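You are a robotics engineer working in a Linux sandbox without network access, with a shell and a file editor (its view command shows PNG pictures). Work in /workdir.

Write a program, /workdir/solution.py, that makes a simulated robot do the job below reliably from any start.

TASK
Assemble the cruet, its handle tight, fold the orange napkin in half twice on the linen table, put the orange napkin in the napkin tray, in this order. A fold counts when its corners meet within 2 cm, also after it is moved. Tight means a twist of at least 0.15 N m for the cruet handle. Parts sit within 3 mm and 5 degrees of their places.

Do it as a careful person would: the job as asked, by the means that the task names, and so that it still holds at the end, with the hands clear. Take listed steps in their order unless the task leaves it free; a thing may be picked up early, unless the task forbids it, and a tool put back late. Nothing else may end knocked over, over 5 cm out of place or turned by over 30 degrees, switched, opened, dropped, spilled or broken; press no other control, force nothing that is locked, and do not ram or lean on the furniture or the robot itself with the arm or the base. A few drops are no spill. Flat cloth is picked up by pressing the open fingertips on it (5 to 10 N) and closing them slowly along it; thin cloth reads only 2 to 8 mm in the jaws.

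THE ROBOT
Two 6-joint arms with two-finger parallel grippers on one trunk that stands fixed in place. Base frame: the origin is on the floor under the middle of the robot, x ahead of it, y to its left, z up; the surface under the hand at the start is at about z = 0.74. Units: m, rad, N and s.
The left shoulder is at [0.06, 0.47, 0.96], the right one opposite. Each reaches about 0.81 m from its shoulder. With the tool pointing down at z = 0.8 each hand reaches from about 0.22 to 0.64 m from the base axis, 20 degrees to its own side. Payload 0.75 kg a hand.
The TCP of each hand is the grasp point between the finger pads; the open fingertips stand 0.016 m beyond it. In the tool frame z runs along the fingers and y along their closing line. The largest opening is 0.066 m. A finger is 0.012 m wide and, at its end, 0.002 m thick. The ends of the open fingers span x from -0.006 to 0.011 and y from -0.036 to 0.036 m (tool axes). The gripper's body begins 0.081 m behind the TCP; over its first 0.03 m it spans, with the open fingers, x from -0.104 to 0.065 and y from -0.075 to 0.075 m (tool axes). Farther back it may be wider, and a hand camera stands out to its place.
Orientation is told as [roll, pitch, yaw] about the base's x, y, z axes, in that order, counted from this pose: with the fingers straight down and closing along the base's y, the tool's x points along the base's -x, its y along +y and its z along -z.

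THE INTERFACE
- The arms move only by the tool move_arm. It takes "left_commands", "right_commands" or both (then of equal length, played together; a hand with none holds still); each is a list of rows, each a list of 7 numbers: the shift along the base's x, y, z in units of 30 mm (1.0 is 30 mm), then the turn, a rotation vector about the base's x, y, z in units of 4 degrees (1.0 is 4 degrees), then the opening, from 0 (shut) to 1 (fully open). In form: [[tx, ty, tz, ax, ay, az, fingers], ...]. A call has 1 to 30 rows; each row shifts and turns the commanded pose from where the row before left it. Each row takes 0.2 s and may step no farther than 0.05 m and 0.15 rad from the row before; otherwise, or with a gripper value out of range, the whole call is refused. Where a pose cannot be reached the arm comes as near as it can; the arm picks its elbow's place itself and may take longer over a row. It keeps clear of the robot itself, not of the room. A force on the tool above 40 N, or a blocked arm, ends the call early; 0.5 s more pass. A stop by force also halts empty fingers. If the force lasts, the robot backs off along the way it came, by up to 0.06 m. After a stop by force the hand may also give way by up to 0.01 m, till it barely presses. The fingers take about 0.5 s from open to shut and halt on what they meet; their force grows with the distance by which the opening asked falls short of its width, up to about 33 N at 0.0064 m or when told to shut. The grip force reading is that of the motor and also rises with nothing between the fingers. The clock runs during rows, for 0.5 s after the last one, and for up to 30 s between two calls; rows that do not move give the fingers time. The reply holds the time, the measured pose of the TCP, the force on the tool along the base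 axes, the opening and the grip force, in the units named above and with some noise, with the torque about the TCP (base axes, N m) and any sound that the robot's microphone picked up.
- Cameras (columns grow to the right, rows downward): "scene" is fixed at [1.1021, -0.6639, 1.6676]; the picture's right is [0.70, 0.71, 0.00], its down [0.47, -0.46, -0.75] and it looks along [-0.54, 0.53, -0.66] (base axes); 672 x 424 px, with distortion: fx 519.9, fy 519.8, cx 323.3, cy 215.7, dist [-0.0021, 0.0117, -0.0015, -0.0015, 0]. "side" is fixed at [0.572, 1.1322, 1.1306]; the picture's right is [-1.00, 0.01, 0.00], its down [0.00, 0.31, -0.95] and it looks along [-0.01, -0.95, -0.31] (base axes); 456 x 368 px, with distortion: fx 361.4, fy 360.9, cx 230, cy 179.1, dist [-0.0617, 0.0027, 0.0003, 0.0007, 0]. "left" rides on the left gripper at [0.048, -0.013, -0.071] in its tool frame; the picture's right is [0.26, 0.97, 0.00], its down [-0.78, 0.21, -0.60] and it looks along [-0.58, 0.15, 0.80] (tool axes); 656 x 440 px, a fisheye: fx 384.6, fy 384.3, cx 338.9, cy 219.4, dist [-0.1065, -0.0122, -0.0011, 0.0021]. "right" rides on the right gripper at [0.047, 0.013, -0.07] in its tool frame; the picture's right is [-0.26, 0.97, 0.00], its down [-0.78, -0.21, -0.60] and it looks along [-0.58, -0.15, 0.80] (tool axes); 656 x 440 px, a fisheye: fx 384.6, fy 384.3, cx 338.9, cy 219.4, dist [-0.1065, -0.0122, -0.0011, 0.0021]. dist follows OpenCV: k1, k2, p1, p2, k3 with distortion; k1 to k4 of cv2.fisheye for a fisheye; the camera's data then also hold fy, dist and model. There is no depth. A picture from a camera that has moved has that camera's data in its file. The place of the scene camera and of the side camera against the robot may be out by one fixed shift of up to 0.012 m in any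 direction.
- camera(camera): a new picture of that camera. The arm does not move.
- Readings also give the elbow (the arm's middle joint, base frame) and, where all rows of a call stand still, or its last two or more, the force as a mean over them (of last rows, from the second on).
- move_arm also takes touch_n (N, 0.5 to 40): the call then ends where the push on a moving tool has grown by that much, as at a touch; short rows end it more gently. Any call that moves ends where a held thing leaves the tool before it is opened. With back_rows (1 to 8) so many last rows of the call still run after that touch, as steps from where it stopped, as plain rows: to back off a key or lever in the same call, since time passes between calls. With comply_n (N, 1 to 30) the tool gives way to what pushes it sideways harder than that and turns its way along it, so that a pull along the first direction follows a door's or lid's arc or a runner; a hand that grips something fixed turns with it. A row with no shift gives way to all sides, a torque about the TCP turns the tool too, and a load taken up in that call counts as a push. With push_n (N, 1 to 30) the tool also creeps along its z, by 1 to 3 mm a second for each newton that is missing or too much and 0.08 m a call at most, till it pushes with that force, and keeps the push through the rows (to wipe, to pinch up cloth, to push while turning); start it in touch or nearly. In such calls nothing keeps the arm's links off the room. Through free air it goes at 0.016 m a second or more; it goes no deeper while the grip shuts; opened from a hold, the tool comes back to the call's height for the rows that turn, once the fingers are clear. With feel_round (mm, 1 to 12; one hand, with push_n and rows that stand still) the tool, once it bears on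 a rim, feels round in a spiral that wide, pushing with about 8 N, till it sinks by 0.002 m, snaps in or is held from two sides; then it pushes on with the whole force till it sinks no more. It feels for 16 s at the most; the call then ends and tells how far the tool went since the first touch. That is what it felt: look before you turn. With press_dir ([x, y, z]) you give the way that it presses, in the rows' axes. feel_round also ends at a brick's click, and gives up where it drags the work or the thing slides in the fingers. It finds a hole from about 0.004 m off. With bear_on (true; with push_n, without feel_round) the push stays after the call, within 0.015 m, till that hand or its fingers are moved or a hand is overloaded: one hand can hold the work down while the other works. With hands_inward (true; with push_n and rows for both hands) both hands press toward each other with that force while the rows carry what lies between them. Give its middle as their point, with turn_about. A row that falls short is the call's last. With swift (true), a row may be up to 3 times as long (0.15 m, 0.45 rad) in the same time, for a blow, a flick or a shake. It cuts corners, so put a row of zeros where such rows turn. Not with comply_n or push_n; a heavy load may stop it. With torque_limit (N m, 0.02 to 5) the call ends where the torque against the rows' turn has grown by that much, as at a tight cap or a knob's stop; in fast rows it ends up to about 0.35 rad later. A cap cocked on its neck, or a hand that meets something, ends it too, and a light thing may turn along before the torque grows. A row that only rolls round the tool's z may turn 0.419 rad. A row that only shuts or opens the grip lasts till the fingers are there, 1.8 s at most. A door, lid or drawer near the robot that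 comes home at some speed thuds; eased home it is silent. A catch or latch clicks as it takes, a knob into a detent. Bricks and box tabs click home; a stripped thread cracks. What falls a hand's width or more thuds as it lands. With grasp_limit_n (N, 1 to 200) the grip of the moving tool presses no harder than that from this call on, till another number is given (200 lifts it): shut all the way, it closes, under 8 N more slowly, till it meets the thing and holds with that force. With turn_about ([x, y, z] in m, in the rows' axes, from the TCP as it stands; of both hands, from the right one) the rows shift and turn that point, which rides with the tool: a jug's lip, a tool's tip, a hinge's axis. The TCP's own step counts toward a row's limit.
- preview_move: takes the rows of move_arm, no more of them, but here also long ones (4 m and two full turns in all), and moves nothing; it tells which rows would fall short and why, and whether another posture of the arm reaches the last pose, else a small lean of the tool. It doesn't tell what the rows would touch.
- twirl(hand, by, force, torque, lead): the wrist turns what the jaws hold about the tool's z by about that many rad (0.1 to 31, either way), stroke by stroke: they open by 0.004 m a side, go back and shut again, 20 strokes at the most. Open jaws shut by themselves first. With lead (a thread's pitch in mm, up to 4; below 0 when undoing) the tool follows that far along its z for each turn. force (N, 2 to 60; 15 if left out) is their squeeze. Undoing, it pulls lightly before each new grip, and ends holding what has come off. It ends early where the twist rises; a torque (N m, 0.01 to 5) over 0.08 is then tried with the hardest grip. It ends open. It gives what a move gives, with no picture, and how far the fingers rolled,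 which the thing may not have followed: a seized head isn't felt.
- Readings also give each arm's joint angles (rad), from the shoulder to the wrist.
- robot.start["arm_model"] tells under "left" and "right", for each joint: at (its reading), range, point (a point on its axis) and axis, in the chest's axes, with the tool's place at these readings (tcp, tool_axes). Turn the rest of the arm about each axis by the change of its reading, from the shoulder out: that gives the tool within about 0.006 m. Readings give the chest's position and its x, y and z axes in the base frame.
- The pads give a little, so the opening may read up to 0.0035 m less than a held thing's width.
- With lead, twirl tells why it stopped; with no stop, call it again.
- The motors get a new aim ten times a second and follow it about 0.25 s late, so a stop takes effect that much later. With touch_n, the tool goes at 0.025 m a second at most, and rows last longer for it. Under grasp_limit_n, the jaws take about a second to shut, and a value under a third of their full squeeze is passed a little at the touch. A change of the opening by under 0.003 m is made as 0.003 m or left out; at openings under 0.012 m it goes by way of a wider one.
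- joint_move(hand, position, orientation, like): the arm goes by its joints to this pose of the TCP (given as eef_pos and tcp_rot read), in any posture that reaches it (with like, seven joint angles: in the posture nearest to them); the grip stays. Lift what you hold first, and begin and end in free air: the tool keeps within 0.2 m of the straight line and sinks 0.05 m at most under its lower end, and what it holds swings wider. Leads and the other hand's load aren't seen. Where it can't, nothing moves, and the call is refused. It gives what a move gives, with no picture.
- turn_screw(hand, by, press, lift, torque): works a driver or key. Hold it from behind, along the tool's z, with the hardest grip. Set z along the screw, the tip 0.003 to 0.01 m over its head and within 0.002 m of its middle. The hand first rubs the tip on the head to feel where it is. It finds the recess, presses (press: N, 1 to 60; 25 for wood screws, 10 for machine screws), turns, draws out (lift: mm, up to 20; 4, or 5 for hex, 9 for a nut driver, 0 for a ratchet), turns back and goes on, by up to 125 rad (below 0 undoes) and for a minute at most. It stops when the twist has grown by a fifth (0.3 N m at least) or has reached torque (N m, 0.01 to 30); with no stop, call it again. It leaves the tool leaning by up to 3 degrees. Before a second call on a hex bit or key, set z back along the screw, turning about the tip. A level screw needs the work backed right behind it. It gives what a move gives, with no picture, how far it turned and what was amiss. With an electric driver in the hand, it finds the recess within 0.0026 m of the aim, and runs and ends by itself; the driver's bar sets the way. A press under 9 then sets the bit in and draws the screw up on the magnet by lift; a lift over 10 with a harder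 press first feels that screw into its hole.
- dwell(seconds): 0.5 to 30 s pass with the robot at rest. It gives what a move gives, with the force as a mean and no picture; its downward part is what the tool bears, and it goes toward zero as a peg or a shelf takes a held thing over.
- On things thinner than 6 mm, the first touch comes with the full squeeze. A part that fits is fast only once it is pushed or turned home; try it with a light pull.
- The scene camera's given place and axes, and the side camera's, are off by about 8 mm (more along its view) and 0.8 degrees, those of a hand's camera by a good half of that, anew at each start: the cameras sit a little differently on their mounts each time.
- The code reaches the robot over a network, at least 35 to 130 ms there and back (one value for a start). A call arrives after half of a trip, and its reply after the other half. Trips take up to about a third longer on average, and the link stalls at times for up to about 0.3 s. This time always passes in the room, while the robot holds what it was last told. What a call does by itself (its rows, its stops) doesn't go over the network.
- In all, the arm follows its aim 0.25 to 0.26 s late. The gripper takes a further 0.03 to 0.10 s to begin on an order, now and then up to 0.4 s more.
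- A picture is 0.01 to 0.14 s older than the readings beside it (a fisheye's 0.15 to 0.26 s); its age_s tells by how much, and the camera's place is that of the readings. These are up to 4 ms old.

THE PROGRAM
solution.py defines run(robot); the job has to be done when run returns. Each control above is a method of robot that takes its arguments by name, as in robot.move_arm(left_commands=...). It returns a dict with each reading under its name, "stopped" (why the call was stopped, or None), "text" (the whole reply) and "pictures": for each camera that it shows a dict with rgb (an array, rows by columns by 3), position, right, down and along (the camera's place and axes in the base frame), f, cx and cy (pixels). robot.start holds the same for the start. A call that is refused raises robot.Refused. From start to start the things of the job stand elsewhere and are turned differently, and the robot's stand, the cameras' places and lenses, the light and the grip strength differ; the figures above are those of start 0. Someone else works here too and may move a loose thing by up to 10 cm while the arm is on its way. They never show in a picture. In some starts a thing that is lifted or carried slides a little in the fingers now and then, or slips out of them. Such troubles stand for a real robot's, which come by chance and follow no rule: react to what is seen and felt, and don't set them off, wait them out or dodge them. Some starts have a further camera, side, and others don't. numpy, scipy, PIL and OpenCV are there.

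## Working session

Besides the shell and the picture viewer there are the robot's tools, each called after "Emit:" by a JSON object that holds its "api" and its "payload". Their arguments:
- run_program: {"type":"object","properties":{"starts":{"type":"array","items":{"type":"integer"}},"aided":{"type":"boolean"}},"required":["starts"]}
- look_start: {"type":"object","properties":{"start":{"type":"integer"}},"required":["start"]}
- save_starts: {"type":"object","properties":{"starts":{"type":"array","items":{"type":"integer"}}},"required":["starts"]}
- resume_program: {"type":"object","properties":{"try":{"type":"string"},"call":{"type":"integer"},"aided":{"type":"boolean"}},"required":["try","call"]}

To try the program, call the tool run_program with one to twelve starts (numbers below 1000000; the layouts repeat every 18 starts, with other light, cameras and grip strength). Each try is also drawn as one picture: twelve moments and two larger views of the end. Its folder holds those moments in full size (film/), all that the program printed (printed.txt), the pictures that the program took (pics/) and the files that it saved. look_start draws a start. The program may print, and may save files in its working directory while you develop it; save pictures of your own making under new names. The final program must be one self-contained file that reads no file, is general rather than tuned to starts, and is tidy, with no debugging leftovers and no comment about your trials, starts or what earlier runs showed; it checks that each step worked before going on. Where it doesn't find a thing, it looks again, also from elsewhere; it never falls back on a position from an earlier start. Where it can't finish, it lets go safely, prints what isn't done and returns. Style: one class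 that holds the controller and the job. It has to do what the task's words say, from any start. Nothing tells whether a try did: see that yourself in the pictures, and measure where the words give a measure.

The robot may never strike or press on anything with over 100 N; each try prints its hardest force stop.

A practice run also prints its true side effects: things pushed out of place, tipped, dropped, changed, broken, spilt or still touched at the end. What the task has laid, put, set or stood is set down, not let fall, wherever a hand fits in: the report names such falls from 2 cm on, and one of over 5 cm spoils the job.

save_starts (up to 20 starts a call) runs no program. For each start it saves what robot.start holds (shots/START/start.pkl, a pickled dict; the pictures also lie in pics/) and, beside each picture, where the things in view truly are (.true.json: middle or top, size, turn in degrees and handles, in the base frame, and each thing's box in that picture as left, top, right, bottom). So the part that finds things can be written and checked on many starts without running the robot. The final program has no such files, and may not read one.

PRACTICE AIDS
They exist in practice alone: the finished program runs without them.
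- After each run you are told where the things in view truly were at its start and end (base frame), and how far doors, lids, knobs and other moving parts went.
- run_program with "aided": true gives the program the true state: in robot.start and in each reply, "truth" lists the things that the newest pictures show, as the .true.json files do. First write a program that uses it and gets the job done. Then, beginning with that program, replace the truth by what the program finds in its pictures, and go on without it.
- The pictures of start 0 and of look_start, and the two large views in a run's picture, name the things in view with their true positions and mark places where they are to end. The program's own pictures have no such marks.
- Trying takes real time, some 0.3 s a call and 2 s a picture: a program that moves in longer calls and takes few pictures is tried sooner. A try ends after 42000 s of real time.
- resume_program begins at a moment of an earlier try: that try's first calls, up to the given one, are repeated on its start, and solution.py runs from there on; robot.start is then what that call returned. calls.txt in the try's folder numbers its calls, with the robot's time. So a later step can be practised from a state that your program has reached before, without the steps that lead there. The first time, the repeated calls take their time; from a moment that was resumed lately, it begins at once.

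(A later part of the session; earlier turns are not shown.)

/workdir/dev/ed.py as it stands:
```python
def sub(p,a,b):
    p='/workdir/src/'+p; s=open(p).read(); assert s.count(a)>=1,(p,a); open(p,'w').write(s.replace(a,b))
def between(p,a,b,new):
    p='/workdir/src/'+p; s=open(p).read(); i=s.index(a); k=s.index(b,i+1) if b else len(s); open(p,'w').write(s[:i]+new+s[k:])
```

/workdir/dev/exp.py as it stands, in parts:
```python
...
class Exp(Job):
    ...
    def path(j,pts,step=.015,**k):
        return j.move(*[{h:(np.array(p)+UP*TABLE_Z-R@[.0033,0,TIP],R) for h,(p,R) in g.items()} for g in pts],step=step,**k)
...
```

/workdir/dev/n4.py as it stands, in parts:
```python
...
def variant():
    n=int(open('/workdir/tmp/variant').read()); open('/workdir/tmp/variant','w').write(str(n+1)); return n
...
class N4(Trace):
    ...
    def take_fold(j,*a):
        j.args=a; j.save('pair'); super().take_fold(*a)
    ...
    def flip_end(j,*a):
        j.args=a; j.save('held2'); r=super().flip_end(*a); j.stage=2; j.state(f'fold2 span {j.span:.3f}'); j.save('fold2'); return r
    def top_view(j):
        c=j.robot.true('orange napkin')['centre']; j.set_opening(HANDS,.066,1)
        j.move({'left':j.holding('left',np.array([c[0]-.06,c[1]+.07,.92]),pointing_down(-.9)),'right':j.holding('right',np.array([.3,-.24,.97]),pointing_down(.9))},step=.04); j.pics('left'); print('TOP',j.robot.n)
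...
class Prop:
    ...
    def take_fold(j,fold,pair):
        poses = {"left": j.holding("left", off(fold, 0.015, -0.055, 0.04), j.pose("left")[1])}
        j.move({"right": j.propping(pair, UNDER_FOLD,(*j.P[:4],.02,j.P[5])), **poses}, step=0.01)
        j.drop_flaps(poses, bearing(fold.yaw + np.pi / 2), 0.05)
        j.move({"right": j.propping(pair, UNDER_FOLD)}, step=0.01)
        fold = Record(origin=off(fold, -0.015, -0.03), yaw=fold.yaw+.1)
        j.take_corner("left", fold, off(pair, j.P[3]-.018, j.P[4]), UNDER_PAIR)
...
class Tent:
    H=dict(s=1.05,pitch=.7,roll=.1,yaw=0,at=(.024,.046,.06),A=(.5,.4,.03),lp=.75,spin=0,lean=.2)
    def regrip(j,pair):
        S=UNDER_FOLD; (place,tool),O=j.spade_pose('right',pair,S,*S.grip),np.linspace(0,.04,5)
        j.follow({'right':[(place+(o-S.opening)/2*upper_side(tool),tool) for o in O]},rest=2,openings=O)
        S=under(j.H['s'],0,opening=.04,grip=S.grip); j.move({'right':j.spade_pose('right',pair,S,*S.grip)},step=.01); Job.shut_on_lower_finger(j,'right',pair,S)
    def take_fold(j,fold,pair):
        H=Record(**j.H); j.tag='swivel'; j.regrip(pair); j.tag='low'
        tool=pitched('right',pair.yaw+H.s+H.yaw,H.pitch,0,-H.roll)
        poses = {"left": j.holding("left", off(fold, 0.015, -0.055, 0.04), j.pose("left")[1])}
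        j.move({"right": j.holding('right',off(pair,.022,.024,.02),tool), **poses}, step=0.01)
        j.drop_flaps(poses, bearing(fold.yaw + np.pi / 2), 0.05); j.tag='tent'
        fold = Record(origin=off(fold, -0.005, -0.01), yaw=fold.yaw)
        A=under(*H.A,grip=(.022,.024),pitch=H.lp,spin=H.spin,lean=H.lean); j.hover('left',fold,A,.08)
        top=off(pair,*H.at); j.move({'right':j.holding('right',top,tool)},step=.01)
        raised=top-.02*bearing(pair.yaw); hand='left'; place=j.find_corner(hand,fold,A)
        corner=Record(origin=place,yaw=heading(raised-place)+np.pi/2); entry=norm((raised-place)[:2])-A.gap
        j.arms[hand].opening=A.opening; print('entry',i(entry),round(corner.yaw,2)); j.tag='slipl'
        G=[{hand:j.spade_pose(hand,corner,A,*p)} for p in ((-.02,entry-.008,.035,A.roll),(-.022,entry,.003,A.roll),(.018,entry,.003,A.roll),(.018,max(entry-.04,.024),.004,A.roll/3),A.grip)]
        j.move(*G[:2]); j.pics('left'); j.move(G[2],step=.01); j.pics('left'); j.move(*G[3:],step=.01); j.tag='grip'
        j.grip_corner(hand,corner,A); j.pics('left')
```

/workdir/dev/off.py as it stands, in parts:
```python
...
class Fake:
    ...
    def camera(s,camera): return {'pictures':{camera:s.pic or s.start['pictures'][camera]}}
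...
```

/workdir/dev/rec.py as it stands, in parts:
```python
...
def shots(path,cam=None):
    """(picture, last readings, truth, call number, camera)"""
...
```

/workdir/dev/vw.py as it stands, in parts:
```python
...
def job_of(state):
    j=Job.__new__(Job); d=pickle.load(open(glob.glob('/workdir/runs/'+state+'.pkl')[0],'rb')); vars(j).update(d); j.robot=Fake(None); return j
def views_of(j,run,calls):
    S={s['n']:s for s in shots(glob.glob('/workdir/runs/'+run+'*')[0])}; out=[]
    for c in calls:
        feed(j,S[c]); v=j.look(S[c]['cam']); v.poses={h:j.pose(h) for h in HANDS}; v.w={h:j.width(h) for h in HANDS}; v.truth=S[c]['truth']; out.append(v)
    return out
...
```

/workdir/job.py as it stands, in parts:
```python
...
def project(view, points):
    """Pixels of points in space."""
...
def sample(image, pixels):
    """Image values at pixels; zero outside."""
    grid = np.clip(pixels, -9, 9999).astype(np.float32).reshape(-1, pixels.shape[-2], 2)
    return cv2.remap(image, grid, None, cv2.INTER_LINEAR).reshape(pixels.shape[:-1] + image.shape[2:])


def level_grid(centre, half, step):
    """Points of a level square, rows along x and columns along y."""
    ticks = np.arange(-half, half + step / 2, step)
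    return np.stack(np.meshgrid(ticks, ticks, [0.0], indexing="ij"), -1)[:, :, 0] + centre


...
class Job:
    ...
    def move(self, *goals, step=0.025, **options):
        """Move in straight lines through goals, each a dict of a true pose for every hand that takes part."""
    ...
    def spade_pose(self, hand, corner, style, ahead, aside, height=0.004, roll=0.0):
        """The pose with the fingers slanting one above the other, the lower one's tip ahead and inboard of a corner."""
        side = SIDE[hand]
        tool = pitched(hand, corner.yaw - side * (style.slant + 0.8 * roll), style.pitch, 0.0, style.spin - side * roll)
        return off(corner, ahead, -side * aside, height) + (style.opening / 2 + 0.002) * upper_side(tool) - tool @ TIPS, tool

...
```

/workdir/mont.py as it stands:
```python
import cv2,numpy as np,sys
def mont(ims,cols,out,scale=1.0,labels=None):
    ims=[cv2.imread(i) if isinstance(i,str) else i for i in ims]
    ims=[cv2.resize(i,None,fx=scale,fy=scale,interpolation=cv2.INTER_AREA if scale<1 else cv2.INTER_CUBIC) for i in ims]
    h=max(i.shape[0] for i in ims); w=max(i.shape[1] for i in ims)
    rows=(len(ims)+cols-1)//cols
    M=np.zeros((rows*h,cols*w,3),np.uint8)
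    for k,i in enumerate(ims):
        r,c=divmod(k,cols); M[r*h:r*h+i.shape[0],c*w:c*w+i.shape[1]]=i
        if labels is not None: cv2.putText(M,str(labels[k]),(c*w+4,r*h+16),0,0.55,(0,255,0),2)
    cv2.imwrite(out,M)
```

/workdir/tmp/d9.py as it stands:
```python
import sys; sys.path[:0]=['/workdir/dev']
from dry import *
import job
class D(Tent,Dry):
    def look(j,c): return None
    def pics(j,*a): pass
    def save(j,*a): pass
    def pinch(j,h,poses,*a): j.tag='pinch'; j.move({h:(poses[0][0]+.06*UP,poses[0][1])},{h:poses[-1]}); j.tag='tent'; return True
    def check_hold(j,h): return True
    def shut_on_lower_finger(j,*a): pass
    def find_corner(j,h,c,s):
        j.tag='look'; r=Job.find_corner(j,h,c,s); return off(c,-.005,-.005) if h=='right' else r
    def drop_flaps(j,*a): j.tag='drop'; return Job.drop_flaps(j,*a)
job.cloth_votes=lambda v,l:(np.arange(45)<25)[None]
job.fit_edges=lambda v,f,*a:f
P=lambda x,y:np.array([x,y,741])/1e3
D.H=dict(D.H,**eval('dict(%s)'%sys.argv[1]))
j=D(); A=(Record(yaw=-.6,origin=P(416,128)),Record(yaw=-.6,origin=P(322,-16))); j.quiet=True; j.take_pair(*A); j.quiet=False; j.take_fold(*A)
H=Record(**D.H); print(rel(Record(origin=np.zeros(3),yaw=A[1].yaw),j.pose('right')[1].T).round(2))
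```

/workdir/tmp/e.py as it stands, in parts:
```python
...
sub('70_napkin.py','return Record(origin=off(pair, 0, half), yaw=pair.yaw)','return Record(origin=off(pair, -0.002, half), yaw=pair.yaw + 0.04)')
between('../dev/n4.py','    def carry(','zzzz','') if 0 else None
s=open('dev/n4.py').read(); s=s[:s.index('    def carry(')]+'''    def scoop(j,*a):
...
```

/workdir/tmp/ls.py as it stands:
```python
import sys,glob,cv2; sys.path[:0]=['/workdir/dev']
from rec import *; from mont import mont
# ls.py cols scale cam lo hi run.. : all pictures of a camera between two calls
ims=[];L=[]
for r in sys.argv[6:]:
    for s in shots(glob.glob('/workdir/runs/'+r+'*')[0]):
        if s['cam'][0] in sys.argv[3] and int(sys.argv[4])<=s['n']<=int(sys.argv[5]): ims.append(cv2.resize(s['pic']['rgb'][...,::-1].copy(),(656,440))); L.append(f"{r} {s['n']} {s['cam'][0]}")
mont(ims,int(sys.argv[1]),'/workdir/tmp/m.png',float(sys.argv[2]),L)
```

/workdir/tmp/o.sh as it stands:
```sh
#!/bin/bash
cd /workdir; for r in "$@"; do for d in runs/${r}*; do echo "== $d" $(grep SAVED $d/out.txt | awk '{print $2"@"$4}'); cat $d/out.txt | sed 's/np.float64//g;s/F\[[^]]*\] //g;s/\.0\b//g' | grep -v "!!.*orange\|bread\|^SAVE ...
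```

```bash
cd /workdir && for a in "spin=np.pi,lean=.35,A=(.6,.4,.03),lp=.7" "spin=np.pi,lean=.35,A=(.5,.4,.03),lp=.68" "spin=np.pi,lean=.35,A=(.4,.4,.03),lp=.6" "A=(.1,.3,.03),lp=.7" "spin=np.pi,lean=.35,A=(.5,.4,.03),lp=.68,s=1.3"; do echo $a; TAG=slipl python3 tmp/d9.py "$a" | grep "slipl"; done
```

```text
spin=np.pi,lean=.35,A=(.6,.4,.03),lp=.7
slipl   l q5  0.40 lim  0.58(j1) over   0 x 280 z  42 tray  41 cruet 306 gap  20 [1.4 0.4 0. ] 
slipl   l q5  0.41 lim  0.50(j1) over   0 x 287 z  42 tray  44 cruet 276 gap  12 [1.2 0.4 0.3] 
slipl   l q5  0.26 lim  0.52(j1) over   0 x 315 z  43 tray  22 cruet 283 gap  17 [ 1.5  0.3 -0.3] 
spin=np.pi,lean=.35,A=(.5,.4,.03),lp=.68
slipl   l q5  0.32 lim  0.59(j1) over   0 x 274 z  44 tray  44 cruet 306 gap  21 [1.5 0.3 0.1] 
slipl   l q5  0.33 lim  0.51(j1) over   0 x 281 z  44 tray  46 cruet 277 gap   7 [1.2 0.4 0.4] 
slipl   l q5  0.18 lim  0.53(j1) over   0 x 310 z  46 tray  25 cruet 284 gap  13 [ 1.5  0.2 -0.2] 
spin=np.pi,lean=.35,A=(.4,.4,.03),lp=.6
slipl   l q5  0.24 lim  0.60(j1) over   0 x 268 z  52 tray  48 cruet 298 gap  11 [1.1 0.2 0.6] 
slipl   l q5  0.26 lim  0.52(j1) over   0 x 275 z  52 tray  51 cruet 269 gap  -0 [0.8 0.3 0.8] 
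slipl   l q5  0.15 lim  0.53(j1) over   0 x 304 z  54 tray  34 cruet 275 gap   8 [0.6 0.1 0.9] 
A=(.1,.3,.03),lp=.7
slipl   l q5  0.06 lim  0.56(j3) over   0 x 230 z  45 tray  66 cruet 310 gap -17 [-2.5  0.1  1.3] 
slipl   l q5  0.05 lim  0.56(j1) over   0 x 239 z  45 tray  70 cruet 276 gap -17 [-1.8  0.   0.6] 
slipl   l q5  0.07 lim  0.57(j1) over   0 x 267 z  46 tray  36 cruet 280 gap -19 [-1.8  0.2  0.4] 
spin=np.pi,lean=.35,A=(.5,.4,.03),lp=.68,s=1.3
slipl   l q5  0.32 lim  0.59(j1) over   0 x 274 z  44 tray  44 cruet 306 gap  24 [1.5 0.3 0.1] 
slipl   l q5  0.33 lim  0.51(j1) over   0 x 281 z  44 tray  46 cruet 277 gap  15 [1.2 0.4 0.4] 
slipl   l q5  0.18 lim  0.53(j1) over   0 x 310 z  46 tray  25 cruet 284 gap  21 [ 1.5  0.2 -0.2] 
```

```bash
cd /workdir && python3 - <<'E'
import sys; sys.path[:0]=['dev']
from ed import *
sub('../dev/n4.py',"(.018,max(entry-.04,.024),.004,A.roll/3),A.grip)]\n        j.move(*G[:2]); j.pics('left'); j.move(G[2],step=.01); j.pics('left'); j.move(*G[3:],step=.01); j.tag='grip'","(.018,max(entry-.04,.024),.004,A.roll),A.grip)]\n        j.move(*G[:2]); j.pics('left'); j.move(G[2],step=.01); j.pics('left'); j.move(*G[3:],step=.01); j.tag='grip'")
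sub('../dev/n4.py',"    def regrip(j,pair):","    def spade_pose(j,hand,corner,style,ahead,aside,height=.004,roll=0.): return super().spade_pose(hand,corner,style,ahead,aside,height,style.roll if hand=='left' else roll)\n    def regrip(j,pair):")
sub('../dev/n4.py',"A=(.5,.4,.03),lp=.75,spin=0,lean=.2)","A=(.35,.55,.03),lp=.7,spin=np.pi,lean=.35)")
E
for a in "" "s=1.3" "s=1.3,A=(.3,.7,.03)" "s=1.3,A=(.4,.6,.03),lp=.75" ; do echo $a; python3 tmp/d9.py "$a" | grep "slipl\|tent  *r"; done
```

```text
tent    r q5  0.48 lim  0.54(j1) over   0 x 206 z  52 tray 171 cruet 212 gap 114 [-1.   0.5 -0.1] 
slipl   l q5  0.31 lim  0.59(j1) over   0 x 269 z  41 tray  30 cruet 309 gap  22 [1.6 0.3 0.1] 
slipl   l q5  0.32 lim  0.52(j1) over   0 x 276 z  41 tray  33 cruet 279 gap  14 [1.3 0.3 0.4] 
slipl   l q5  0.35 lim  0.52(j1) over   0 x 308 z  41 tray  13 cruet 285 gap  22 [1.3 0.4 0.3] 
s=1.3
tent    r q5  0.27 lim  0.58(j1) over   0 x 199 z  52 tray 195 cruet 193 gap 124 [-1.1  0.3 -0.3] 
slipl   l q5  0.31 lim  0.59(j1) over   0 x 269 z  41 tray  30 cruet 309 gap  31 [1.6 0.3 0.1] 
slipl   l q5  0.32 lim  0.52(j1) over   0 x 276 z  41 tray  33 cruet 279 gap  22 [1.3 0.3 0.4] 
slipl   l q5  0.35 lim  0.52(j1) over   0 x 308 z  41 tray  13 cruet 285 gap  31 [1.3 0.4 0.3] 
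s=1.3,A=(.3,.7,.03)
tent    r q5  0.27 lim  0.58(j1) over   0 x 199 z  52 tray 195 cruet 193 gap 124 [-1.1  0.3 -0.3] 
slipl   l q5  0.37 lim  0.58(j1) over   0 x 274 z  36 tray  23 cruet 310 gap  32 [1.5 0.4 0.3] 
slipl   l q5  0.38 lim  0.50(j1) over   0 x 281 z  36 tray  27 cruet 280 gap  30 [1.3 0.4 0.5] 
slipl   l q5  0.41 lim  0.50(j1) over   0 x 312 z  36 tray   7 cruet 286 gap  38 [1.2 0.5 0.4] 
s=1.3,A=(.4,.6,.03),lp=.75
tent    r q5  0.27 lim  0.58(j1) over   0 x 199 z  52 tray 195 cruet 193 gap 124 [-1.1  0.3 -0.3] 
slipl   l q5  0.41 lim  0.58(j1) over   0 x 276 z  35 tray  28 cruet 309 gap  32 [1.7 0.4 0. ] 
slipl   l q5  0.42 lim  0.50(j1) over   0 x 284 z  35 tray  31 cruet 279 gap  31 [1.4 0.4 0.3] 
slipl   l q5  0.44 lim  0.50(j1) over   0 x 314 z  35 tray   7 cruet 285 gap  39 [1.4 0.5 0.2] 
```

```bash
cd /workdir && echo 0 > tmp/variant && cat > solution.py <<'E'
import sys; sys.path[:0]=['/workdir/dev']
from n4 import *
class X(Tent,N4): pass
def run(robot):
    v=variant(); j=X(robot,['125_start15/pair','124_start11/pair'][v]); j.H=dict(X.H,s=1.15)
    try: j.take_fold(*j.args); j.flip_end(); j.top_view()
    except Unfinished as e: print(e)
E
```

```text
(no output)
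```

Emit:
{"api": "resume_program", "payload": {"try": "125_start15", "call": 343, "aided": true}}

```text
start 15: the program ran to its end; ended at 648 s after 46 calls; force stops 0; side effects: none; picture: runs/138_start15/film.png
truly, at the start (base frame, m): salt pot middle [0.355, -0.272, 0.775], turned -90.0 degrees; pepper pot middle [0.355, -0.342, 0.775], turned -90.0 degrees; oregano pot middle [0.433, -0.45, 0.775], turned -90.0 degrees; mustard pot middle [0.352, -0.418, 0.775], turned -90.0 degrees; cruet column middle [0.5, -0.45, 0.771], turned -90.0 degrees; cruet handle middle [0.55, -0.42, 0.764], turned -90.0 degrees; orange napkin middle [0.427, -0.006, 0.741], its own corners [[0.242, 0.166, 0.741], [0.259, -0.19, 0.741], [0.61, -0.173, 0.741], [0.594, 0.173, 0.741]], 98% lying open; linen table top [0.545, -0.02, 0.74], turned -90.0 degrees; napkin tray top [0.445, 0.32, 0.745], turned -90.0 degrees; cruet tray middle [0.445, -0.36, 0.746], turned -90.0 degrees; cruet stand middle [0.489, -0.324, 0.783], turned -90.0 degrees; napkin tray middle [0.445, 0.32, 0.755], turned -90.0 degrees
truly, at the end (base frame, m): salt pot middle [0.518, -0.355, 0.787], turned -154.0 degrees; pepper pot middle [0.522, -0.289, 0.787], turned -114.0 degrees; oregano pot middle [0.456, -0.286, 0.787], turned -109.0 degrees; mustard pot middle [0.453, -0.352, 0.787], turned -68.0 degrees; cruet column middle [0.487, -0.321, 0.783], turned -98.0 degrees; cruet handle middle [0.487, -0.321, 0.831], turned -62.0 degrees; orange napkin middle [0.425, -0.083, 0.743], its own corners [[0.506, -0.168, 0.742], [0.519, -0.154, 0.741], [0.515, -0.161, 0.741], [0.508, -0.167, 0.743]], 27% lying open; linen table top [0.545, -0.02, 0.74], turned -90.0 degrees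; napkin tray top [0.445, 0.32, 0.745], turned -90.0 degrees; cruet tray middle [0.445, -0.359, 0.746], turned -90.0 degrees; cruet stand middle [0.487, -0.321, 0.783], turned -94.0 degrees; napkin tray middle [0.445, 0.32, 0.755], turned -90.0 degrees
```

Emit:
{"api": "resume_program", "payload": {"try": "124_start11", "call": 319, "aided": true}}

```text
start 11: the program ran to its end; ended at 625 s after 42 calls; force stops 0; side effects: none; picture: runs/139_start11/film.png
truly, at the start (base frame, m): salt pot middle [0.405, -0.272, 0.775], turned -90.0 degrees; pepper pot middle [0.405, -0.342, 0.775], turned -90.0 degrees; oregano pot middle [0.483, -0.45, 0.775], turned -90.0 degrees; mustard pot middle [0.402, -0.418, 0.775], turned -90.0 degrees; cruet column middle [0.55, -0.45, 0.771], turned -90.0 degrees; cruet handle middle [0.6, -0.42, 0.764], turned -90.0 degrees; orange napkin middle [0.471, -0.011, 0.741], its own corners [[0.311, 0.183, 0.741], [0.28, -0.171, 0.741], [0.63, -0.201, 0.741], [0.661, 0.145, 0.741]], 98% lying open; linen table top [0.595, -0.02, 0.74], turned -90.0 degrees; napkin tray top [0.495, 0.32, 0.745], turned -90.0 degrees; cruet tray middle [0.495, -0.36, 0.746], turned -90.0 degrees; cruet stand middle [0.539, -0.324, 0.783], turned -90.0 degrees; napkin tray middle [0.495, 0.32, 0.755], turned -90.0 degrees
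truly, at the end (base frame, m): salt pot middle [0.57, -0.364, 0.787], turned -152.0 degrees; pepper pot middle [0.573, -0.298, 0.787], turned -112.0 degrees; oregano pot middle [0.507, -0.295, 0.787], turned -107.0 degrees; mustard pot middle [0.504, -0.362, 0.787], turned -64.0 degrees; cruet column middle [0.538, -0.329, 0.783], turned -97.0 degrees; cruet handle middle [0.539, -0.33, 0.831], turned -62.0 degrees; orange napkin middle [0.425, -0.066, 0.743], its own corners [[0.501, -0.161, 0.741], [0.512, -0.146, 0.741], [0.506, -0.152, 0.741], [0.5, -0.163, 0.741]], 27% lying open; linen table top [0.595, -0.02, 0.74], turned -90.0 degrees; napkin tray top [0.495, 0.32, 0.745], turned -90.0 degrees; cruet tray middle [0.496, -0.361, 0.746], turned -90.0 degrees; cruet stand middle [0.539, -0.33, 0.783], turned -92.0 degrees; napkin tray middle [0.495, 0.32, 0.755], turned -90.0 degrees
```

```bash
cd /workdir && tmp/o.sh 138 139; python3 tmp/ls.py 4 .5 left 0 999 138 139
```

```text
== runs/138_start15 held2@366 fold2@386
[346] hold w[25,20] r 0[-7,1,-37] 3[-8,2,-34]
[349] drop w[25,18] l  at[11,122,41] [[346,15,2],[345,9,1]]
[355] fit 1.11 moved [-17,-2] 75 true
entry 93 -0.4
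[363] margin 21 moved -8 tip [20,-24,4]
[364] hold w[20,18] l 
[372] hold w[20,18] l  r 0[-6,1,-37] 3[-6,2,-33]
[377] fit 0.91 moved [15,-27] -42 true 1[-4,2] 2[-4,-2]
[381] fit 1.17 moved [6,5] 120 true 1[-3,5] 2[-3,0]
[383] drop w[20,20] r 0[-5,1,-35] 3[-8,1,-34] at[-23,21,11] l  at[-23,149,9] [[18,7,2],[17,2,1]]
[386] ## fold2 span 0.135 3-2[-6,-7] 0-2[-8,-8] 1-2[3,8] z [2,1,1,3] gap 19 top 17
TOP 389
== runs/139_start11 held2@340 fold2@358
  ** [322] OOR: row 7 (row 7: the arm would meet the robot's body; short by 0. right OOR: row 7 (row 7: the arm would meet the robot's body; short by 
[322] hold w[24,20] r 0[-3,-3,-38] 3[-6,0,-34]
[325] drop w[24,20] l  at[8,124,39] [[353,37,1],[348,30,1]]
[331] fit 1.16 moved [-17,-2] 75 true
entry 93 -0.41
[337] margin 26 moved 0 tip [22,-24,6]
[338] hold w[20,20] l 
[344] hold w[20,20] l  r 0[0,-2,-36] 3[-5,3,-34]
[349] fit 0.73 moved [14,-20] 0 true 1[-2,8] 2[-8,2]
[353] fit 1.05 moved [3,5] 90 true 1[-1,7] 2[-6,2]
[355] drop w[20,20] r 0[1,-2,-34] 3[-4,0,-33] at[-21,26,10] l  at[-23,137,13] [[11,9,1],[6,3,1]]
[358] ## fold2 span 0.118 3-2[-4,-12] 0-2[-4,-10] 1-2[5,7] z [1,1,1,1] gap 21 top 21
TOP 361
```

View /workdir/tmp/m.png

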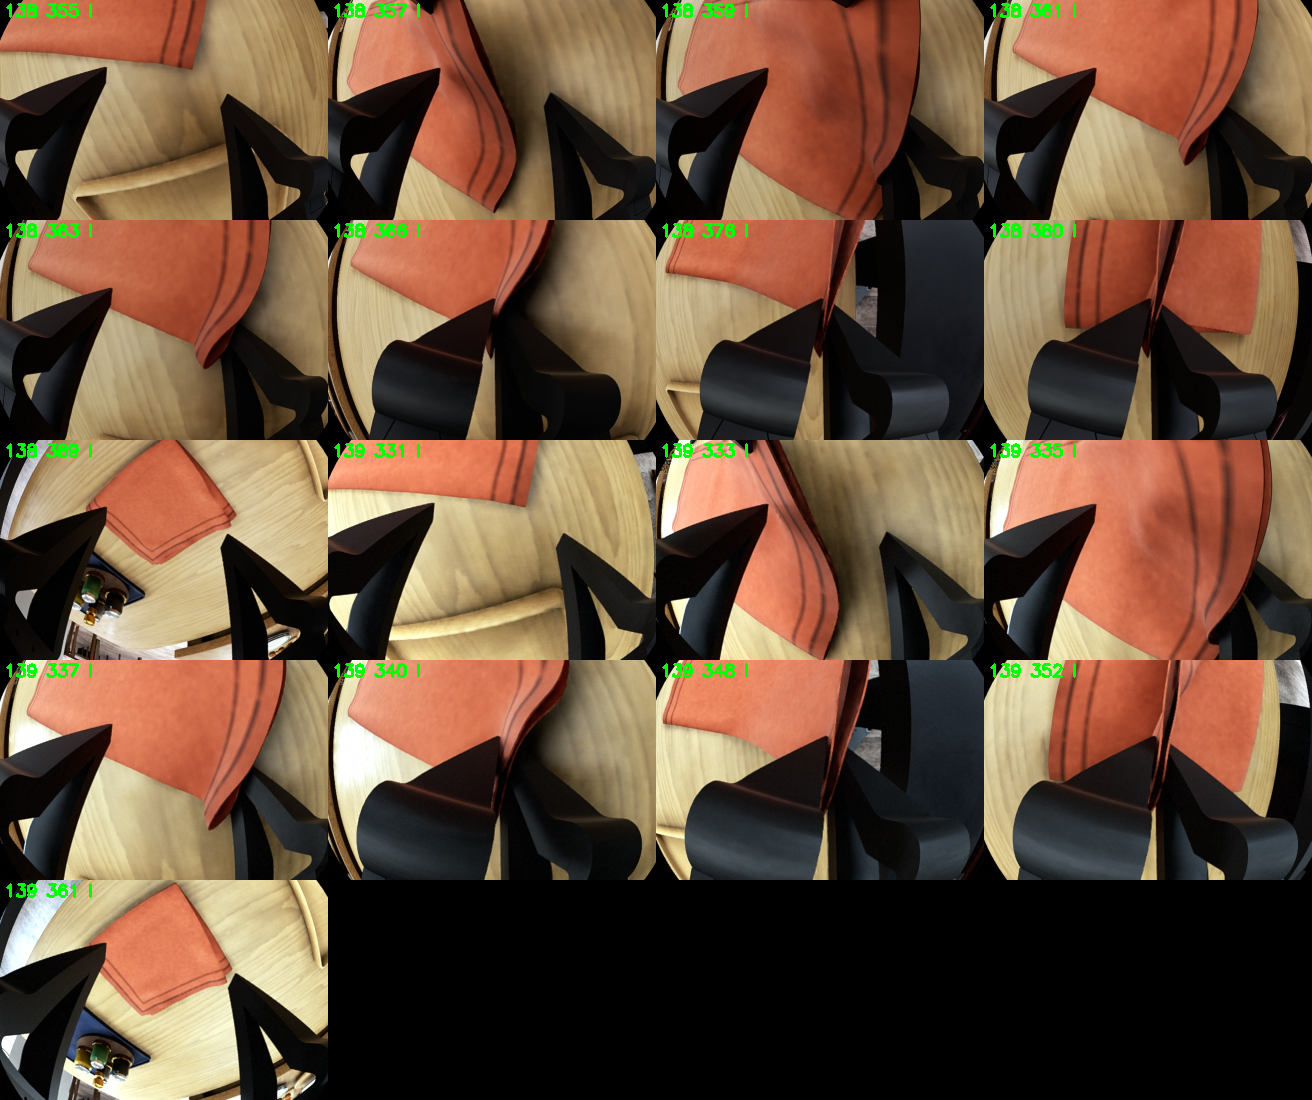

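```bash
cd /workdir; for r in 120 121 122_start2 123 124 125 133 135 136 137; do for d in runs/${r}*; do echo "== $d"; grep -v "!!\|SAVED" $d/out.txt | grep -B3 "## fold2" | sed 's/w\[[^]]*\] //;s/^\[[0-9]*\] //' | cut -c1-125; done; done; sed -n 325,350p src/20_geom.py
```

```text
== runs/120_start0
fit 1.21 moved [11,18] 14 true 1[-2,2] 2[3,1]
fit 1.21 moved [-3,1] -54 true 1[-1,1] 2[4,0]
drop r 0[16,-2,-36] 3[16,-2,-37] at[-27,36,12] l  at[-28,137,10] [[7,2,2],[12,1,1]]
## fold2 span 0.107 3-2[-5,3] 0-2[-2,6] 1-2[-4,1] z [5,2,1,5] gap 7 top 30
== runs/121_start9
fit 0.90 moved [18,-8] -28 true 1[-4,2] 2[-3,2]
fit 1.05 moved [1,2] 0 true 1[-4,1] 2[-3,0]
drop r 0[17,-2,-30] 3[17,-1,-32] at[-27,26,6] l  at[-31,145,8] [[0,1,2],[0,1,1]]
## fold2 span 0.124 3-2[-8,-5] 0-2[-5,-4] 1-2[0,1] z [3,2,1,4] gap 10 top 17
== runs/122_start2
fit 0.83 moved [19,10] -14 true 1[-1,0] 2[-3,-5]
fit 1.36 moved [-5,2] -6 true 1[-1,1] 2[-3,-4]
drop r 0[23,-4,-30] 3[22,-1,-33] at[-24,33,7] l  at[-24,142,17] [[3,-3,1],[0,-6,1]]
## fold2 span 0.116 3-2[-6,2] 0-2[-5,3] 1-2[2,5] z [3,1,1,4] gap 9 top 23
== runs/123_start12
fit 0.94 moved [18,-14] -28 true 1[-3,5] 2[-4,1]
fit 1.11 moved [-5,2] 6 true 1[-3,6] 2[-4,1]
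drop r 0[16,-3,-32] 3[13,0,-33] at[-24,17,7] l  at[-21,146,11] [[7,4,1],[5,0,1]]
## fold2 span 0.133 3-2[-11,-11] 0-2[-10,-11] 1-2[2,6] z [1,1,1,2] gap 21 top 16
== runs/124_start11
fit 0.86 moved [13,3] -42 true 1[0,9] 2[-5,3]
fit 1.05 moved [-3,4] 18 true 1[-1,8] 2[-6,2]
drop r 0[16,-2,-27] 3[13,0,-30] at[-22,24,7] l  at[-22,141,13] [[4,6,1],[-1,1,1]]
## fold2 span 0.122 3-2[-3,-3] 0-2[-1,-4] 1-2[4,6] z [3,1,1,4] gap 12 top 32
== runs/125_start15
fit 1.04 moved [11,7] -14 true 1[-4,4] 2[-3,-1]
fit 1.37 moved [-5,3] -12 true 1[-4,3] 2[-3,-2]
drop r 0[14,0,-36] 3[14,2,-36] at[-23,32,10] l  at[-20,132,15] [[4,-2,2],[4,-6,1]]
## fold2 span 0.108 3-2[-3,4] 0-2[-1,7] 1-2[0,4] z [5,2,1,5] gap 8 top 33
== runs/133_start15
== runs/135_start15
fit 1.07 moved [11,17] 42 true 1[-5,3] 2[-5,-1]
fit 1.37 moved [-8,3] -36 true 1[-3,4] 2[-3,-2]
drop r 0[17,-2,-35] 3[15,1,-36] at[-24,30,9] l  at[-23,136,11] [[1,4,2],[2,-2,1]]
## fold2 span 0.111 3-2[3,0] 0-2[5,1] 1-2[0,4] z [3,2,1,4] gap 6 top 30
== runs/136_start15
fit 1.14 moved [-14,18] -70 true 1[-4,2] 2[-3,-2]
fit 1.41 moved [-6,3] -6 true 1[-4,3] 2[-2,-2]
drop r 0[18,-3,-36] 3[14,-1,-35] at[-24,35,8] l  at[-23,135,9] [[1,3,2],[1,-2,1]]
## fold2 span 0.105 3-2[4,4] 0-2[2,4] 1-2[-1,5] z [3,2,1,3] gap 6 top 34
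== runs/137_start11
fit 0.68 moved [20,-23] -56 true 1[-3,7] 2[-8,2]
fit 1.04 moved [-4,3] 0 true 1[-2,6] 2[-8,2]
drop r 0[17,-2,-29] 3[12,0,-31] at[-23,24,7] l  at[-22,141,9] [[12,6,1],[7,1,1]]
## fold2 span 0.121 3-2[-11,-2] 0-2[-10,-6] 1-2[5,6] z [3,1,1,4] gap 18 top 24
def cloth_slopes(view, grid):
    """On a grid, vectors up to 1 long that point from wood into cloth where the view shows the two meet."""
    votes = cloth_votes(view, grid)
    cloth, wood = [cv2.GaussianBlur(np.float32(votes * sign > 0), (0, 0), 2) for sign in (1, -1)]
    return unit(np.stack(np.gradient(cloth - wood), -1)) * 4 * (cloth * wood)[..., None]


def fit_edges(views, frame, path, radius, swing):
    """Shift and turn a frame until a path in it has the cloth on its left and wood on its right; None if it hasn't."""
    step, best, path = 0.0015, NO_MATCH, np.array(path)
    runs = [np.linspace(start, end, int(norm(end - start) / 0.005) + 1)[1:-1] for start, end in zip(path, path[1:])]
    points = np.vstack(runs)
    normals = np.vstack([np.tile(unit(run[1] - run[0]) @ [[0, 1], [-1, 0]], (len(run), 1)) for run in runs])
    grid = level_grid(at_height(frame.origin, CLOTH_Z), step * np.ceil((radius + norm(path).max()) / step + 2), step)
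    slopes = sum(cloth_slopes(view, grid) * (0.3 / (0.1 + norm(grid - view.place)))[..., None] for view in views)
    shifts = level_grid(np.zeros(3), step * round(radius / step), step)
    for yaw in frame.yaw + np.linspace(-swing, swing, 41):
        spin = turn(UP * yaw)[:2, :2]
        cells = np.round(points @ spin.T / step).astype(int) + (len(grid) - len(shifts)) // 2
        merits = np.mean([slopes[x:x + len(shifts), y:y + len(shifts)] @ normal
                          for (x, y), normal in zip(cells, normals @ spin.T)], 0) - 0.3 * norm(shifts)
        if merits.max() > best.merit:
            best = Record(merit=merits.max(), yaw=yaw, origin=frame.origin + shifts.reshape(-1, 3)[merits.argmax()])
    return best if best.merit > 0.25 else None
```

```bash
cd /workdir && cat tmp/zc.py dev/vw.py; sed -n 1,68p dev/exp.py | cut -c1-220; sed -n 272,284p src/20_geom.py;  sed -n 296,323p src/20_geom.py; sed -n 351,392p src/20_geom.py
```

```text
import sys,glob,cv2; sys.path[:0]=['/workdir','/workdir/dev']
import numpy as np
from mont import mont; from rec import *
# usage: zc.py cols size run:call,call ... -> crops round the orange patch
ims=[]; L=[]; Z=int(sys.argv[2])
for a in sys.argv[3:]:
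    r,cs=a.split(':'); d=glob.glob('/workdir/runs/'+r+'*')[0]; A=shots(d); S={s['n']:s for s in A}
    for c in cs.split(','):
        s=S[int(c)] if c[0].isdigit() else [x for x in A if x['cam'][0]==c[0]][-int(c[1:] or 1)]
        im=s['pic']['rgb']; h=cv2.cvtColor(cv2.GaussianBlur(im,(0,0),1.5),cv2.COLOR_RGB2HSV); m=((h[...,0]<12)&(h[...,0]>1)&(h[...,1]>125)&(h[...,2]>110)).astype(np.uint8)
        n,l,st,_=cv2.connectedComponentsWithStats(cv2.morphologyEx(m,cv2.MORPH_OPEN,np.ones((5,5))))
        x,y,w,hh=st[1+st[1:,4].argmax(),:4] if n>1 else (0,0,im.shape[1],im.shape[0]); R=int(max(w,hh)*.62)+8
        ims.append(cv2.resize(cv2.getRectSubPix(im[...,::-1].copy(),(2*R,2*R),(float(x+w/2),float(y+hh/2))),(Z,Z),interpolation=cv2.INTER_CUBIC)); L.append(f"{r} {s['n']} {s['cam'][0]}")
mont(ims,int(sys.argv[1]),'/workdir/tmp/m.png',1.,L)
"""views of a recorded run"""
from off import *
import glob,pickle
def job_of(state):
    j=Job.__new__(Job); d=pickle.load(open(glob.glob('/workdir/runs/'+state+'.pkl')[0],'rb')); vars(j).update(d); j.robot=Fake(None); return j
def views_of(j,run,calls):
    S={s['n']:s for s in shots(glob.glob('/workdir/runs/'+run+'*')[0])}; out=[]
    for c in calls:
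        feed(j,S[c]); v=j.look(S[c]['cam']); v.poses={h:j.pose(h) for h in HANDS}; v.w={h:j.width(h) for h in HANDS}; v.truth=S[c]['truth']; out.append(v)
    return out
def draw(v,lines,k=1):
    im=cv2.resize(v.rgb[...,::-1].astype(np.uint8),None,fx=k,fy=k,interpolation=cv2.INTER_CUBIC); im=(255*(im/255)**.7).astype(np.uint8)
    for P,c in lines: cv2.polylines(im,[np.round(project(v,np.array(P))*k).astype(np.int32)],False,c,1,cv2.LINE_AA)
    return im
"""dev helpers for experiments"""
import sys; sys.path[:0]=['/workdir/dev','/workdir']
from rec import Rec
import pickle,glob
from job import *
np.set_printoptions(precision=3,suppress=True,linewidth=200)
def leaning(hand,p,closing,lean):
    """closing: yaw of closing line (0 = along y); lean about the closing line, + = fingers point along +x of that yaw"""
    return turn(UP*closing)@turn([0,-lean,0])@FINGERS_DOWN
class Exp(Job):
    def __init__(s,robot,state=None):
        sys.stdout=open('out.txt','w',buffering=1)
        if state and robot.start['t']>0:
            s.robot=Rec(robot); d=pickle.load(open(glob.glob('/workdir/runs/'+state+'.pkl')[0],'rb')); s.robot.n=d.pop('n'); vars(s).update(d)
        else: super().__init__(Rec(robot))
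    def save(s,tag):
        pickle.dump(dict({k:v for k,v in vars(s).items() if k not in('robot','sightings') and not callable(v)},n=s.robot.n,sightings=[]),open(f'{tag}.pkl','wb')); print('SAVED',tag,'call',s.robot.n)
    def calibrate_arms(s):
        r=super().calibrate_arms(); print('calib',r,*[np.degrees(a.read.rest-a.true.rest).round(1) for a in s.arms.values()],[(v.camera[0],len(n)) for v,n,_ in s.sightings]); return r
    def sh(s,l,hands=HANDS):
        r=s.reading
        print(f'[{s.robot.n}]',l,'t',r['t'],r['stopped'] or '',*[f"{h[0].upper()} {s.pose(h)[0]} F{r[h+'_wrist_force']} w{r[h+'_grip_width']} g{r[h+'_grasp_force']}" for h in hands],
              *[x for x in r['text'].split('\n') if not x.startswith(('left_','right_','chest','t:','left joints allow','right joints allow','stopped'))])
    def pics(s,*cams):
        for c in cams: s.robot.camera(camera=c)
    def nap(s,l=''):
        s.robot.camera(camera='scene'); t=s.robot.true('orange napkin')
        print('   napkin',l,(np.array(t['own_corners'])*1000-[0,0,740]).round().astype(int).tolist(),{k:v for k,v in t.items() if k not in('name','box','corners','own_corners','centre')})
        return np.array(t['own_corners'])
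    def pinch0(j,goals,w=.04,n=7):
        H=list(goals)
        def at(z): return {h:(at_height(p,TABLE_Z+z)-R[:,2]*TIP,R) for h,(p,R) in goals.items()}
        for h in H: j.arms[h].opening=w
        j.move(at(.12),at(.04)); j.move(at(.006),step=.008)
        j.stay(H,8,push_n=n); j.sh('push',H); j.pics(*H)
        rows=[[0]*6+[x/OPENING] for x in np.linspace(w,0,8)]+[[0]*7]*2
        j.reading=j.robot.move_arm(push_n=n,**{h+'_commands':rows for h in H})
        for h in H: j.arms[h].opening=0; j.arms[h].aim=j.read_pose(h)
        j.sh('shut',H); j.pics(*H)
    def tips(j,goals,step=.015):
        j.move({h:(np.array(p)+UP*TABLE_Z-R@[.0033,0,TIP],R) for h,(p,R) in goals.items()},step=step)
    def pinch1(j,goals,w=.044,n=7,shift=None,k=5):
        H=list(goals)
        for h in H: j.arms[h].opening=w
        j.tips({h:(at_height(p,.06),R) for h,(p,R) in goals.items()},.035); j.tips({h:(at_height(p,.005),R) for h,(p,R) in goals.items()},.01)
        j.stay(H,6,push_n=n); j.sh('push',H); j.pics(*H)
        rows={h+'_commands':[[*((shift or {}).get(h,np.zeros(3))/k/.03),0,0,0,x/OPENING] for x in np.linspace(w,0,k+1)[1:]]+[[0]*7]*2 for h in H}
        j.reading=j.robot.move_arm(push_n=n,**rows)
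        for h in H: j.arms[h].opening=0; j.arms[h].aim=j.read_pose(h)
        j.sh('shut',H); j.pics(*H)
    def path(j,pts,step=.015,**k):
        return j.move(*[{h:(np.array(p)+UP*TABLE_Z-R@[.0033,0,TIP],R) for h,(p,R) in g.items()} for g in pts],step=step,**k)
    def tip(j,h):
        p,R=j.pose(h); return p+R@[.0033,0,TIP]-UP*TABLE_Z
    def spin(j,c,r=.1,a0=0,a1=np.pi/2,c1=None):
        c1=c if c1 is None else c1
        def at(a,z):
            g={}
            for h in HANDS:
                p=c+(c1-c)*(a-a0)/(a1-a0)+SIDE[h]*r*bearing(a+np.pi/2); d=p-[.06,.47*SIDE[h],0]
                g[h]=(p+UP*z,pointing_down(heading(d),np.arcsin(max(.15,(norm(d)-.56)/.216))))
            return g
        for h in HANDS: j.arms[h].opening=.012
        j.path([at(a0,.06)],.03); j.path([at(a0,.006)],.01); j.stay(HANDS,6,push_n=4); j.sh('push'); z={h:j.tip(h)[2] for h in HANDS}
        for k in range(2):
            A=a0+(a1-a0)*(k+np.arange(1,7)/6)/2
            j.path([{h:(p+UP*z[h],R) for h,(p,R) in at(a,0).items()} for a in A],.008,push_n=4); j.sh('spin'); j.nap()
        j.path([at(a1,.08)],.02); j.pics('left','right'); j.nap()
def cloth_votes(view, grid):
    """For each point of a grid: 1 where the view shows orange cloth, -1 where it shows wood, else 0."""
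    pixels = project(view, grid)
    rgb = sample(cv2.GaussianBlur(view.rgb, (0, 0), 0.8), pixels)
    hue, saturation, value = np.moveaxis(cv2.cvtColor(rgb / 255, cv2.COLOR_RGB2HSV), -1, 0)
    hue = (hue + 60) % 360 - 60
    exposure = rgb[..., 0] / max(222.0, np.percentile(view.rgb[..., 0], 99.5))
    limit = np.interp(exposure, [0.3, 0.55, 0.9, 0.96, 1.0], [20, 22.5, 27, 29.5, 35])
    cloth = (hue > 3) & (hue < limit) & (saturation > 0.42) & (value > 0.2)
    wood = (hue >= limit) & (hue < 70) & (value > 0.2)
    return (cloth.astype(np.float32) - wood) * (sample(view.free, pixels) > 0.99)


def cloth_corner(view, near, inward, radius):
    """The cloth's corner within radius of near, where two edges leave in about the two inward directions, or None."""
    grid = level_grid(near, radius + 0.06, 0.001)
    patch = largest_patch(cloth_votes(view, grid) > 0)
    open_view = cv2.erode(sample(view.free, project(view, grid)), np.ones((7, 7)), borderValue=0) > 0.99
    rim = grid[(cv2.morphologyEx(patch, cv2.MORPH_GRADIENT, np.ones((3, 3))) > 0) & open_view][:, :2]
    close = rim[norm(rim - near[:2]) < radius]
    if len(close) < 20:
        return None
    ways = np.array(inward)[:, :2]
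    corner = close[(close @ ways.sum(0)).argmin()]
    for band in (0.35, 0.15, 0.1):
        normals, levels = [], []
        for index, way in enumerate(ways):
            along, across = (rim - corner) @ way, (rim - corner) @ [-way[1], way[0]]
            edge = rim[(along > 0.004) & (along < 0.06) & (np.abs(across) < 0.002 + band * along)]
            if len(edge) < 12:
                return None
            if np.ptp(edge @ way) > 0.025:
                line = np.linalg.svd(edge - edge.mean(0), full_matrices=False)[2][0]
                ways[index] = line * np.sign(line @ way)
            normals.append(np.array([-way[1], way[0]]))
            levels.append(normals[-1] @ edge.mean(0))
        if abs(ways[0] @ ways[1]) > 0.5:
            return None
        corner = np.linalg.solve(normals, levels)
    return at_height(corner, near[2])

def inward_ways(corners, index):
    return unit(corners[[index - 1, (index + 1) % 4]] - corners[index])


def cloth_outline(views, facing):
    """The cloth's points, area, turn and corners (near left, near right, far right, far left), or None."""
    grid = level_grid(np.array([0.5, 0.05, CLOTH_Z]), 0.45, 0.002)
    votes = sum(cloth_votes(view, grid) / norm(grid - view.place) ** 3 for view in views)
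    points = grid[largest_patch(votes > 0) > 0]
    if len(points) < 2000:
        return None
    yaw = nearest_quarter(np.radians(cv2.minAreaRect(np.float32(points[:, :2] * 1000))[2]), facing)
    diagonals = np.array([[-1, 1, 0], [-1, -1, 0], [1, -1, 0], [1, 1, 0]]) @ turn(UP * yaw).T
    return Record(points=points, area=len(points) * 0.002 ** 2, yaw=yaw, corners=points[(points @ diagonals.T).argmax(0)],
                  size=np.ptp(points @ turn(UP * yaw), axis=0)[:2])


def nearest_quarter(yaw, facing):
    """Of a square's four directions, the one nearest to facing."""
    return facing + (yaw - facing + np.pi / 4) % (np.pi / 2) - np.pi / 4


def square_rim(views, near):
    """The middle and turn of the napkin tray's rim, found by its four sides within 0.17 m of near, or None."""
    step, best = 0.002, NO_MATCH
    half = round(RIM / 2 / step)
    for yaw in np.radians(np.arange(45, 135, 2)):
        grid = level_grid(np.zeros(3), RIM / 2 + 0.17, step) @ turn(UP * yaw).T + near
        pixels = [project(view, grid) for view in views]
        lights = [np.log(sample(view.image, at).sum(-1) + 30) for view, at in zip(views, pixels)]
        shown = [sample(view.free, at) > 0.99 for view, at in zip(views, pixels)]
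        sides = []
        for axis, window in enumerate(((2 * half - 20, 3), (3, 2 * half - 20))):
            edges = sum(np.minimum(np.abs(np.gradient(light, axis=axis)) / 0.04, 1) * seen
                        for light, seen in zip(lights, shown)) / np.maximum(sum(shown), 1)
            sides += [np.roll(cv2.blur(edges, window), shift, axis) for shift in (-half, half)]
        merits = (np.prod(sides, 0).clip(0) ** 0.25)[half:-half, half:-half]
        if merits.max() > best.merit:
            best = Record(merit=merits.max(), yaw=yaw, origin=grid[half:-half, half:-half].reshape(-1, 3)[merits.argmax()])
    return best if best.merit > 0.3 else None
```

```bash
cd /workdir && cat > tmp/top.py <<'E'
import sys; sys.path[:0]=['/workdir/dev','/workdir']
from vw import *
from mont import mont
# usage: top.py cols x,y,half,px run:call,call ... -> rectified (x up, y left) with true corners
x,y,half,px=map(float,sys.argv[2].split(',')); ims=[];L=[]
for a in sys.argv[3:]:
    r,cs=a.split(':'); d=glob.glob('/workdir/runs/'+r+'*')[0]; st=[f for f in glob.glob(d+'/*.pkl') if 'log' not in f][0]; j=job_of(st[14:-4]); A=shots(d)
    cs=[int(c) if c[0].isdigit() else [s for s in A if s['cam'][0]==c[0]][-int(c[1:] or 1)]['n'] for c in cs.split(',')]
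    for c,v in zip(cs,views_of(j,r,cs)):
        step=2*half/px; g=level_grid(np.array([x,y,.742]),half,step)[::-1,::-1]; im=np.ascontiguousarray(sample(v.rgb,project(v,g))[...,::-1]).astype(np.uint8)
        for t in v.truth or []:
            for k,p in enumerate(t.get('own_corners',[])): cv2.circle(im,(int((g[0,0,1]-p[1])/step),int((g[0,0,0]-p[0])/step)),2,[(255,0,0),(0,255,0),(0,0,0),(255,255,255)][k],-1)
        ims.append(im); L.append(f'{r} {c} {v.camera[0]}')
mont(ims,int(sys.argv[1]),'/workdir/tmp/m.png',1.,L)
E
python3 tmp/top.py 4 .42,-.07,.17,300 138:375,376,377,379,380,381,l1 139:l1
```

```text
(no output)
```

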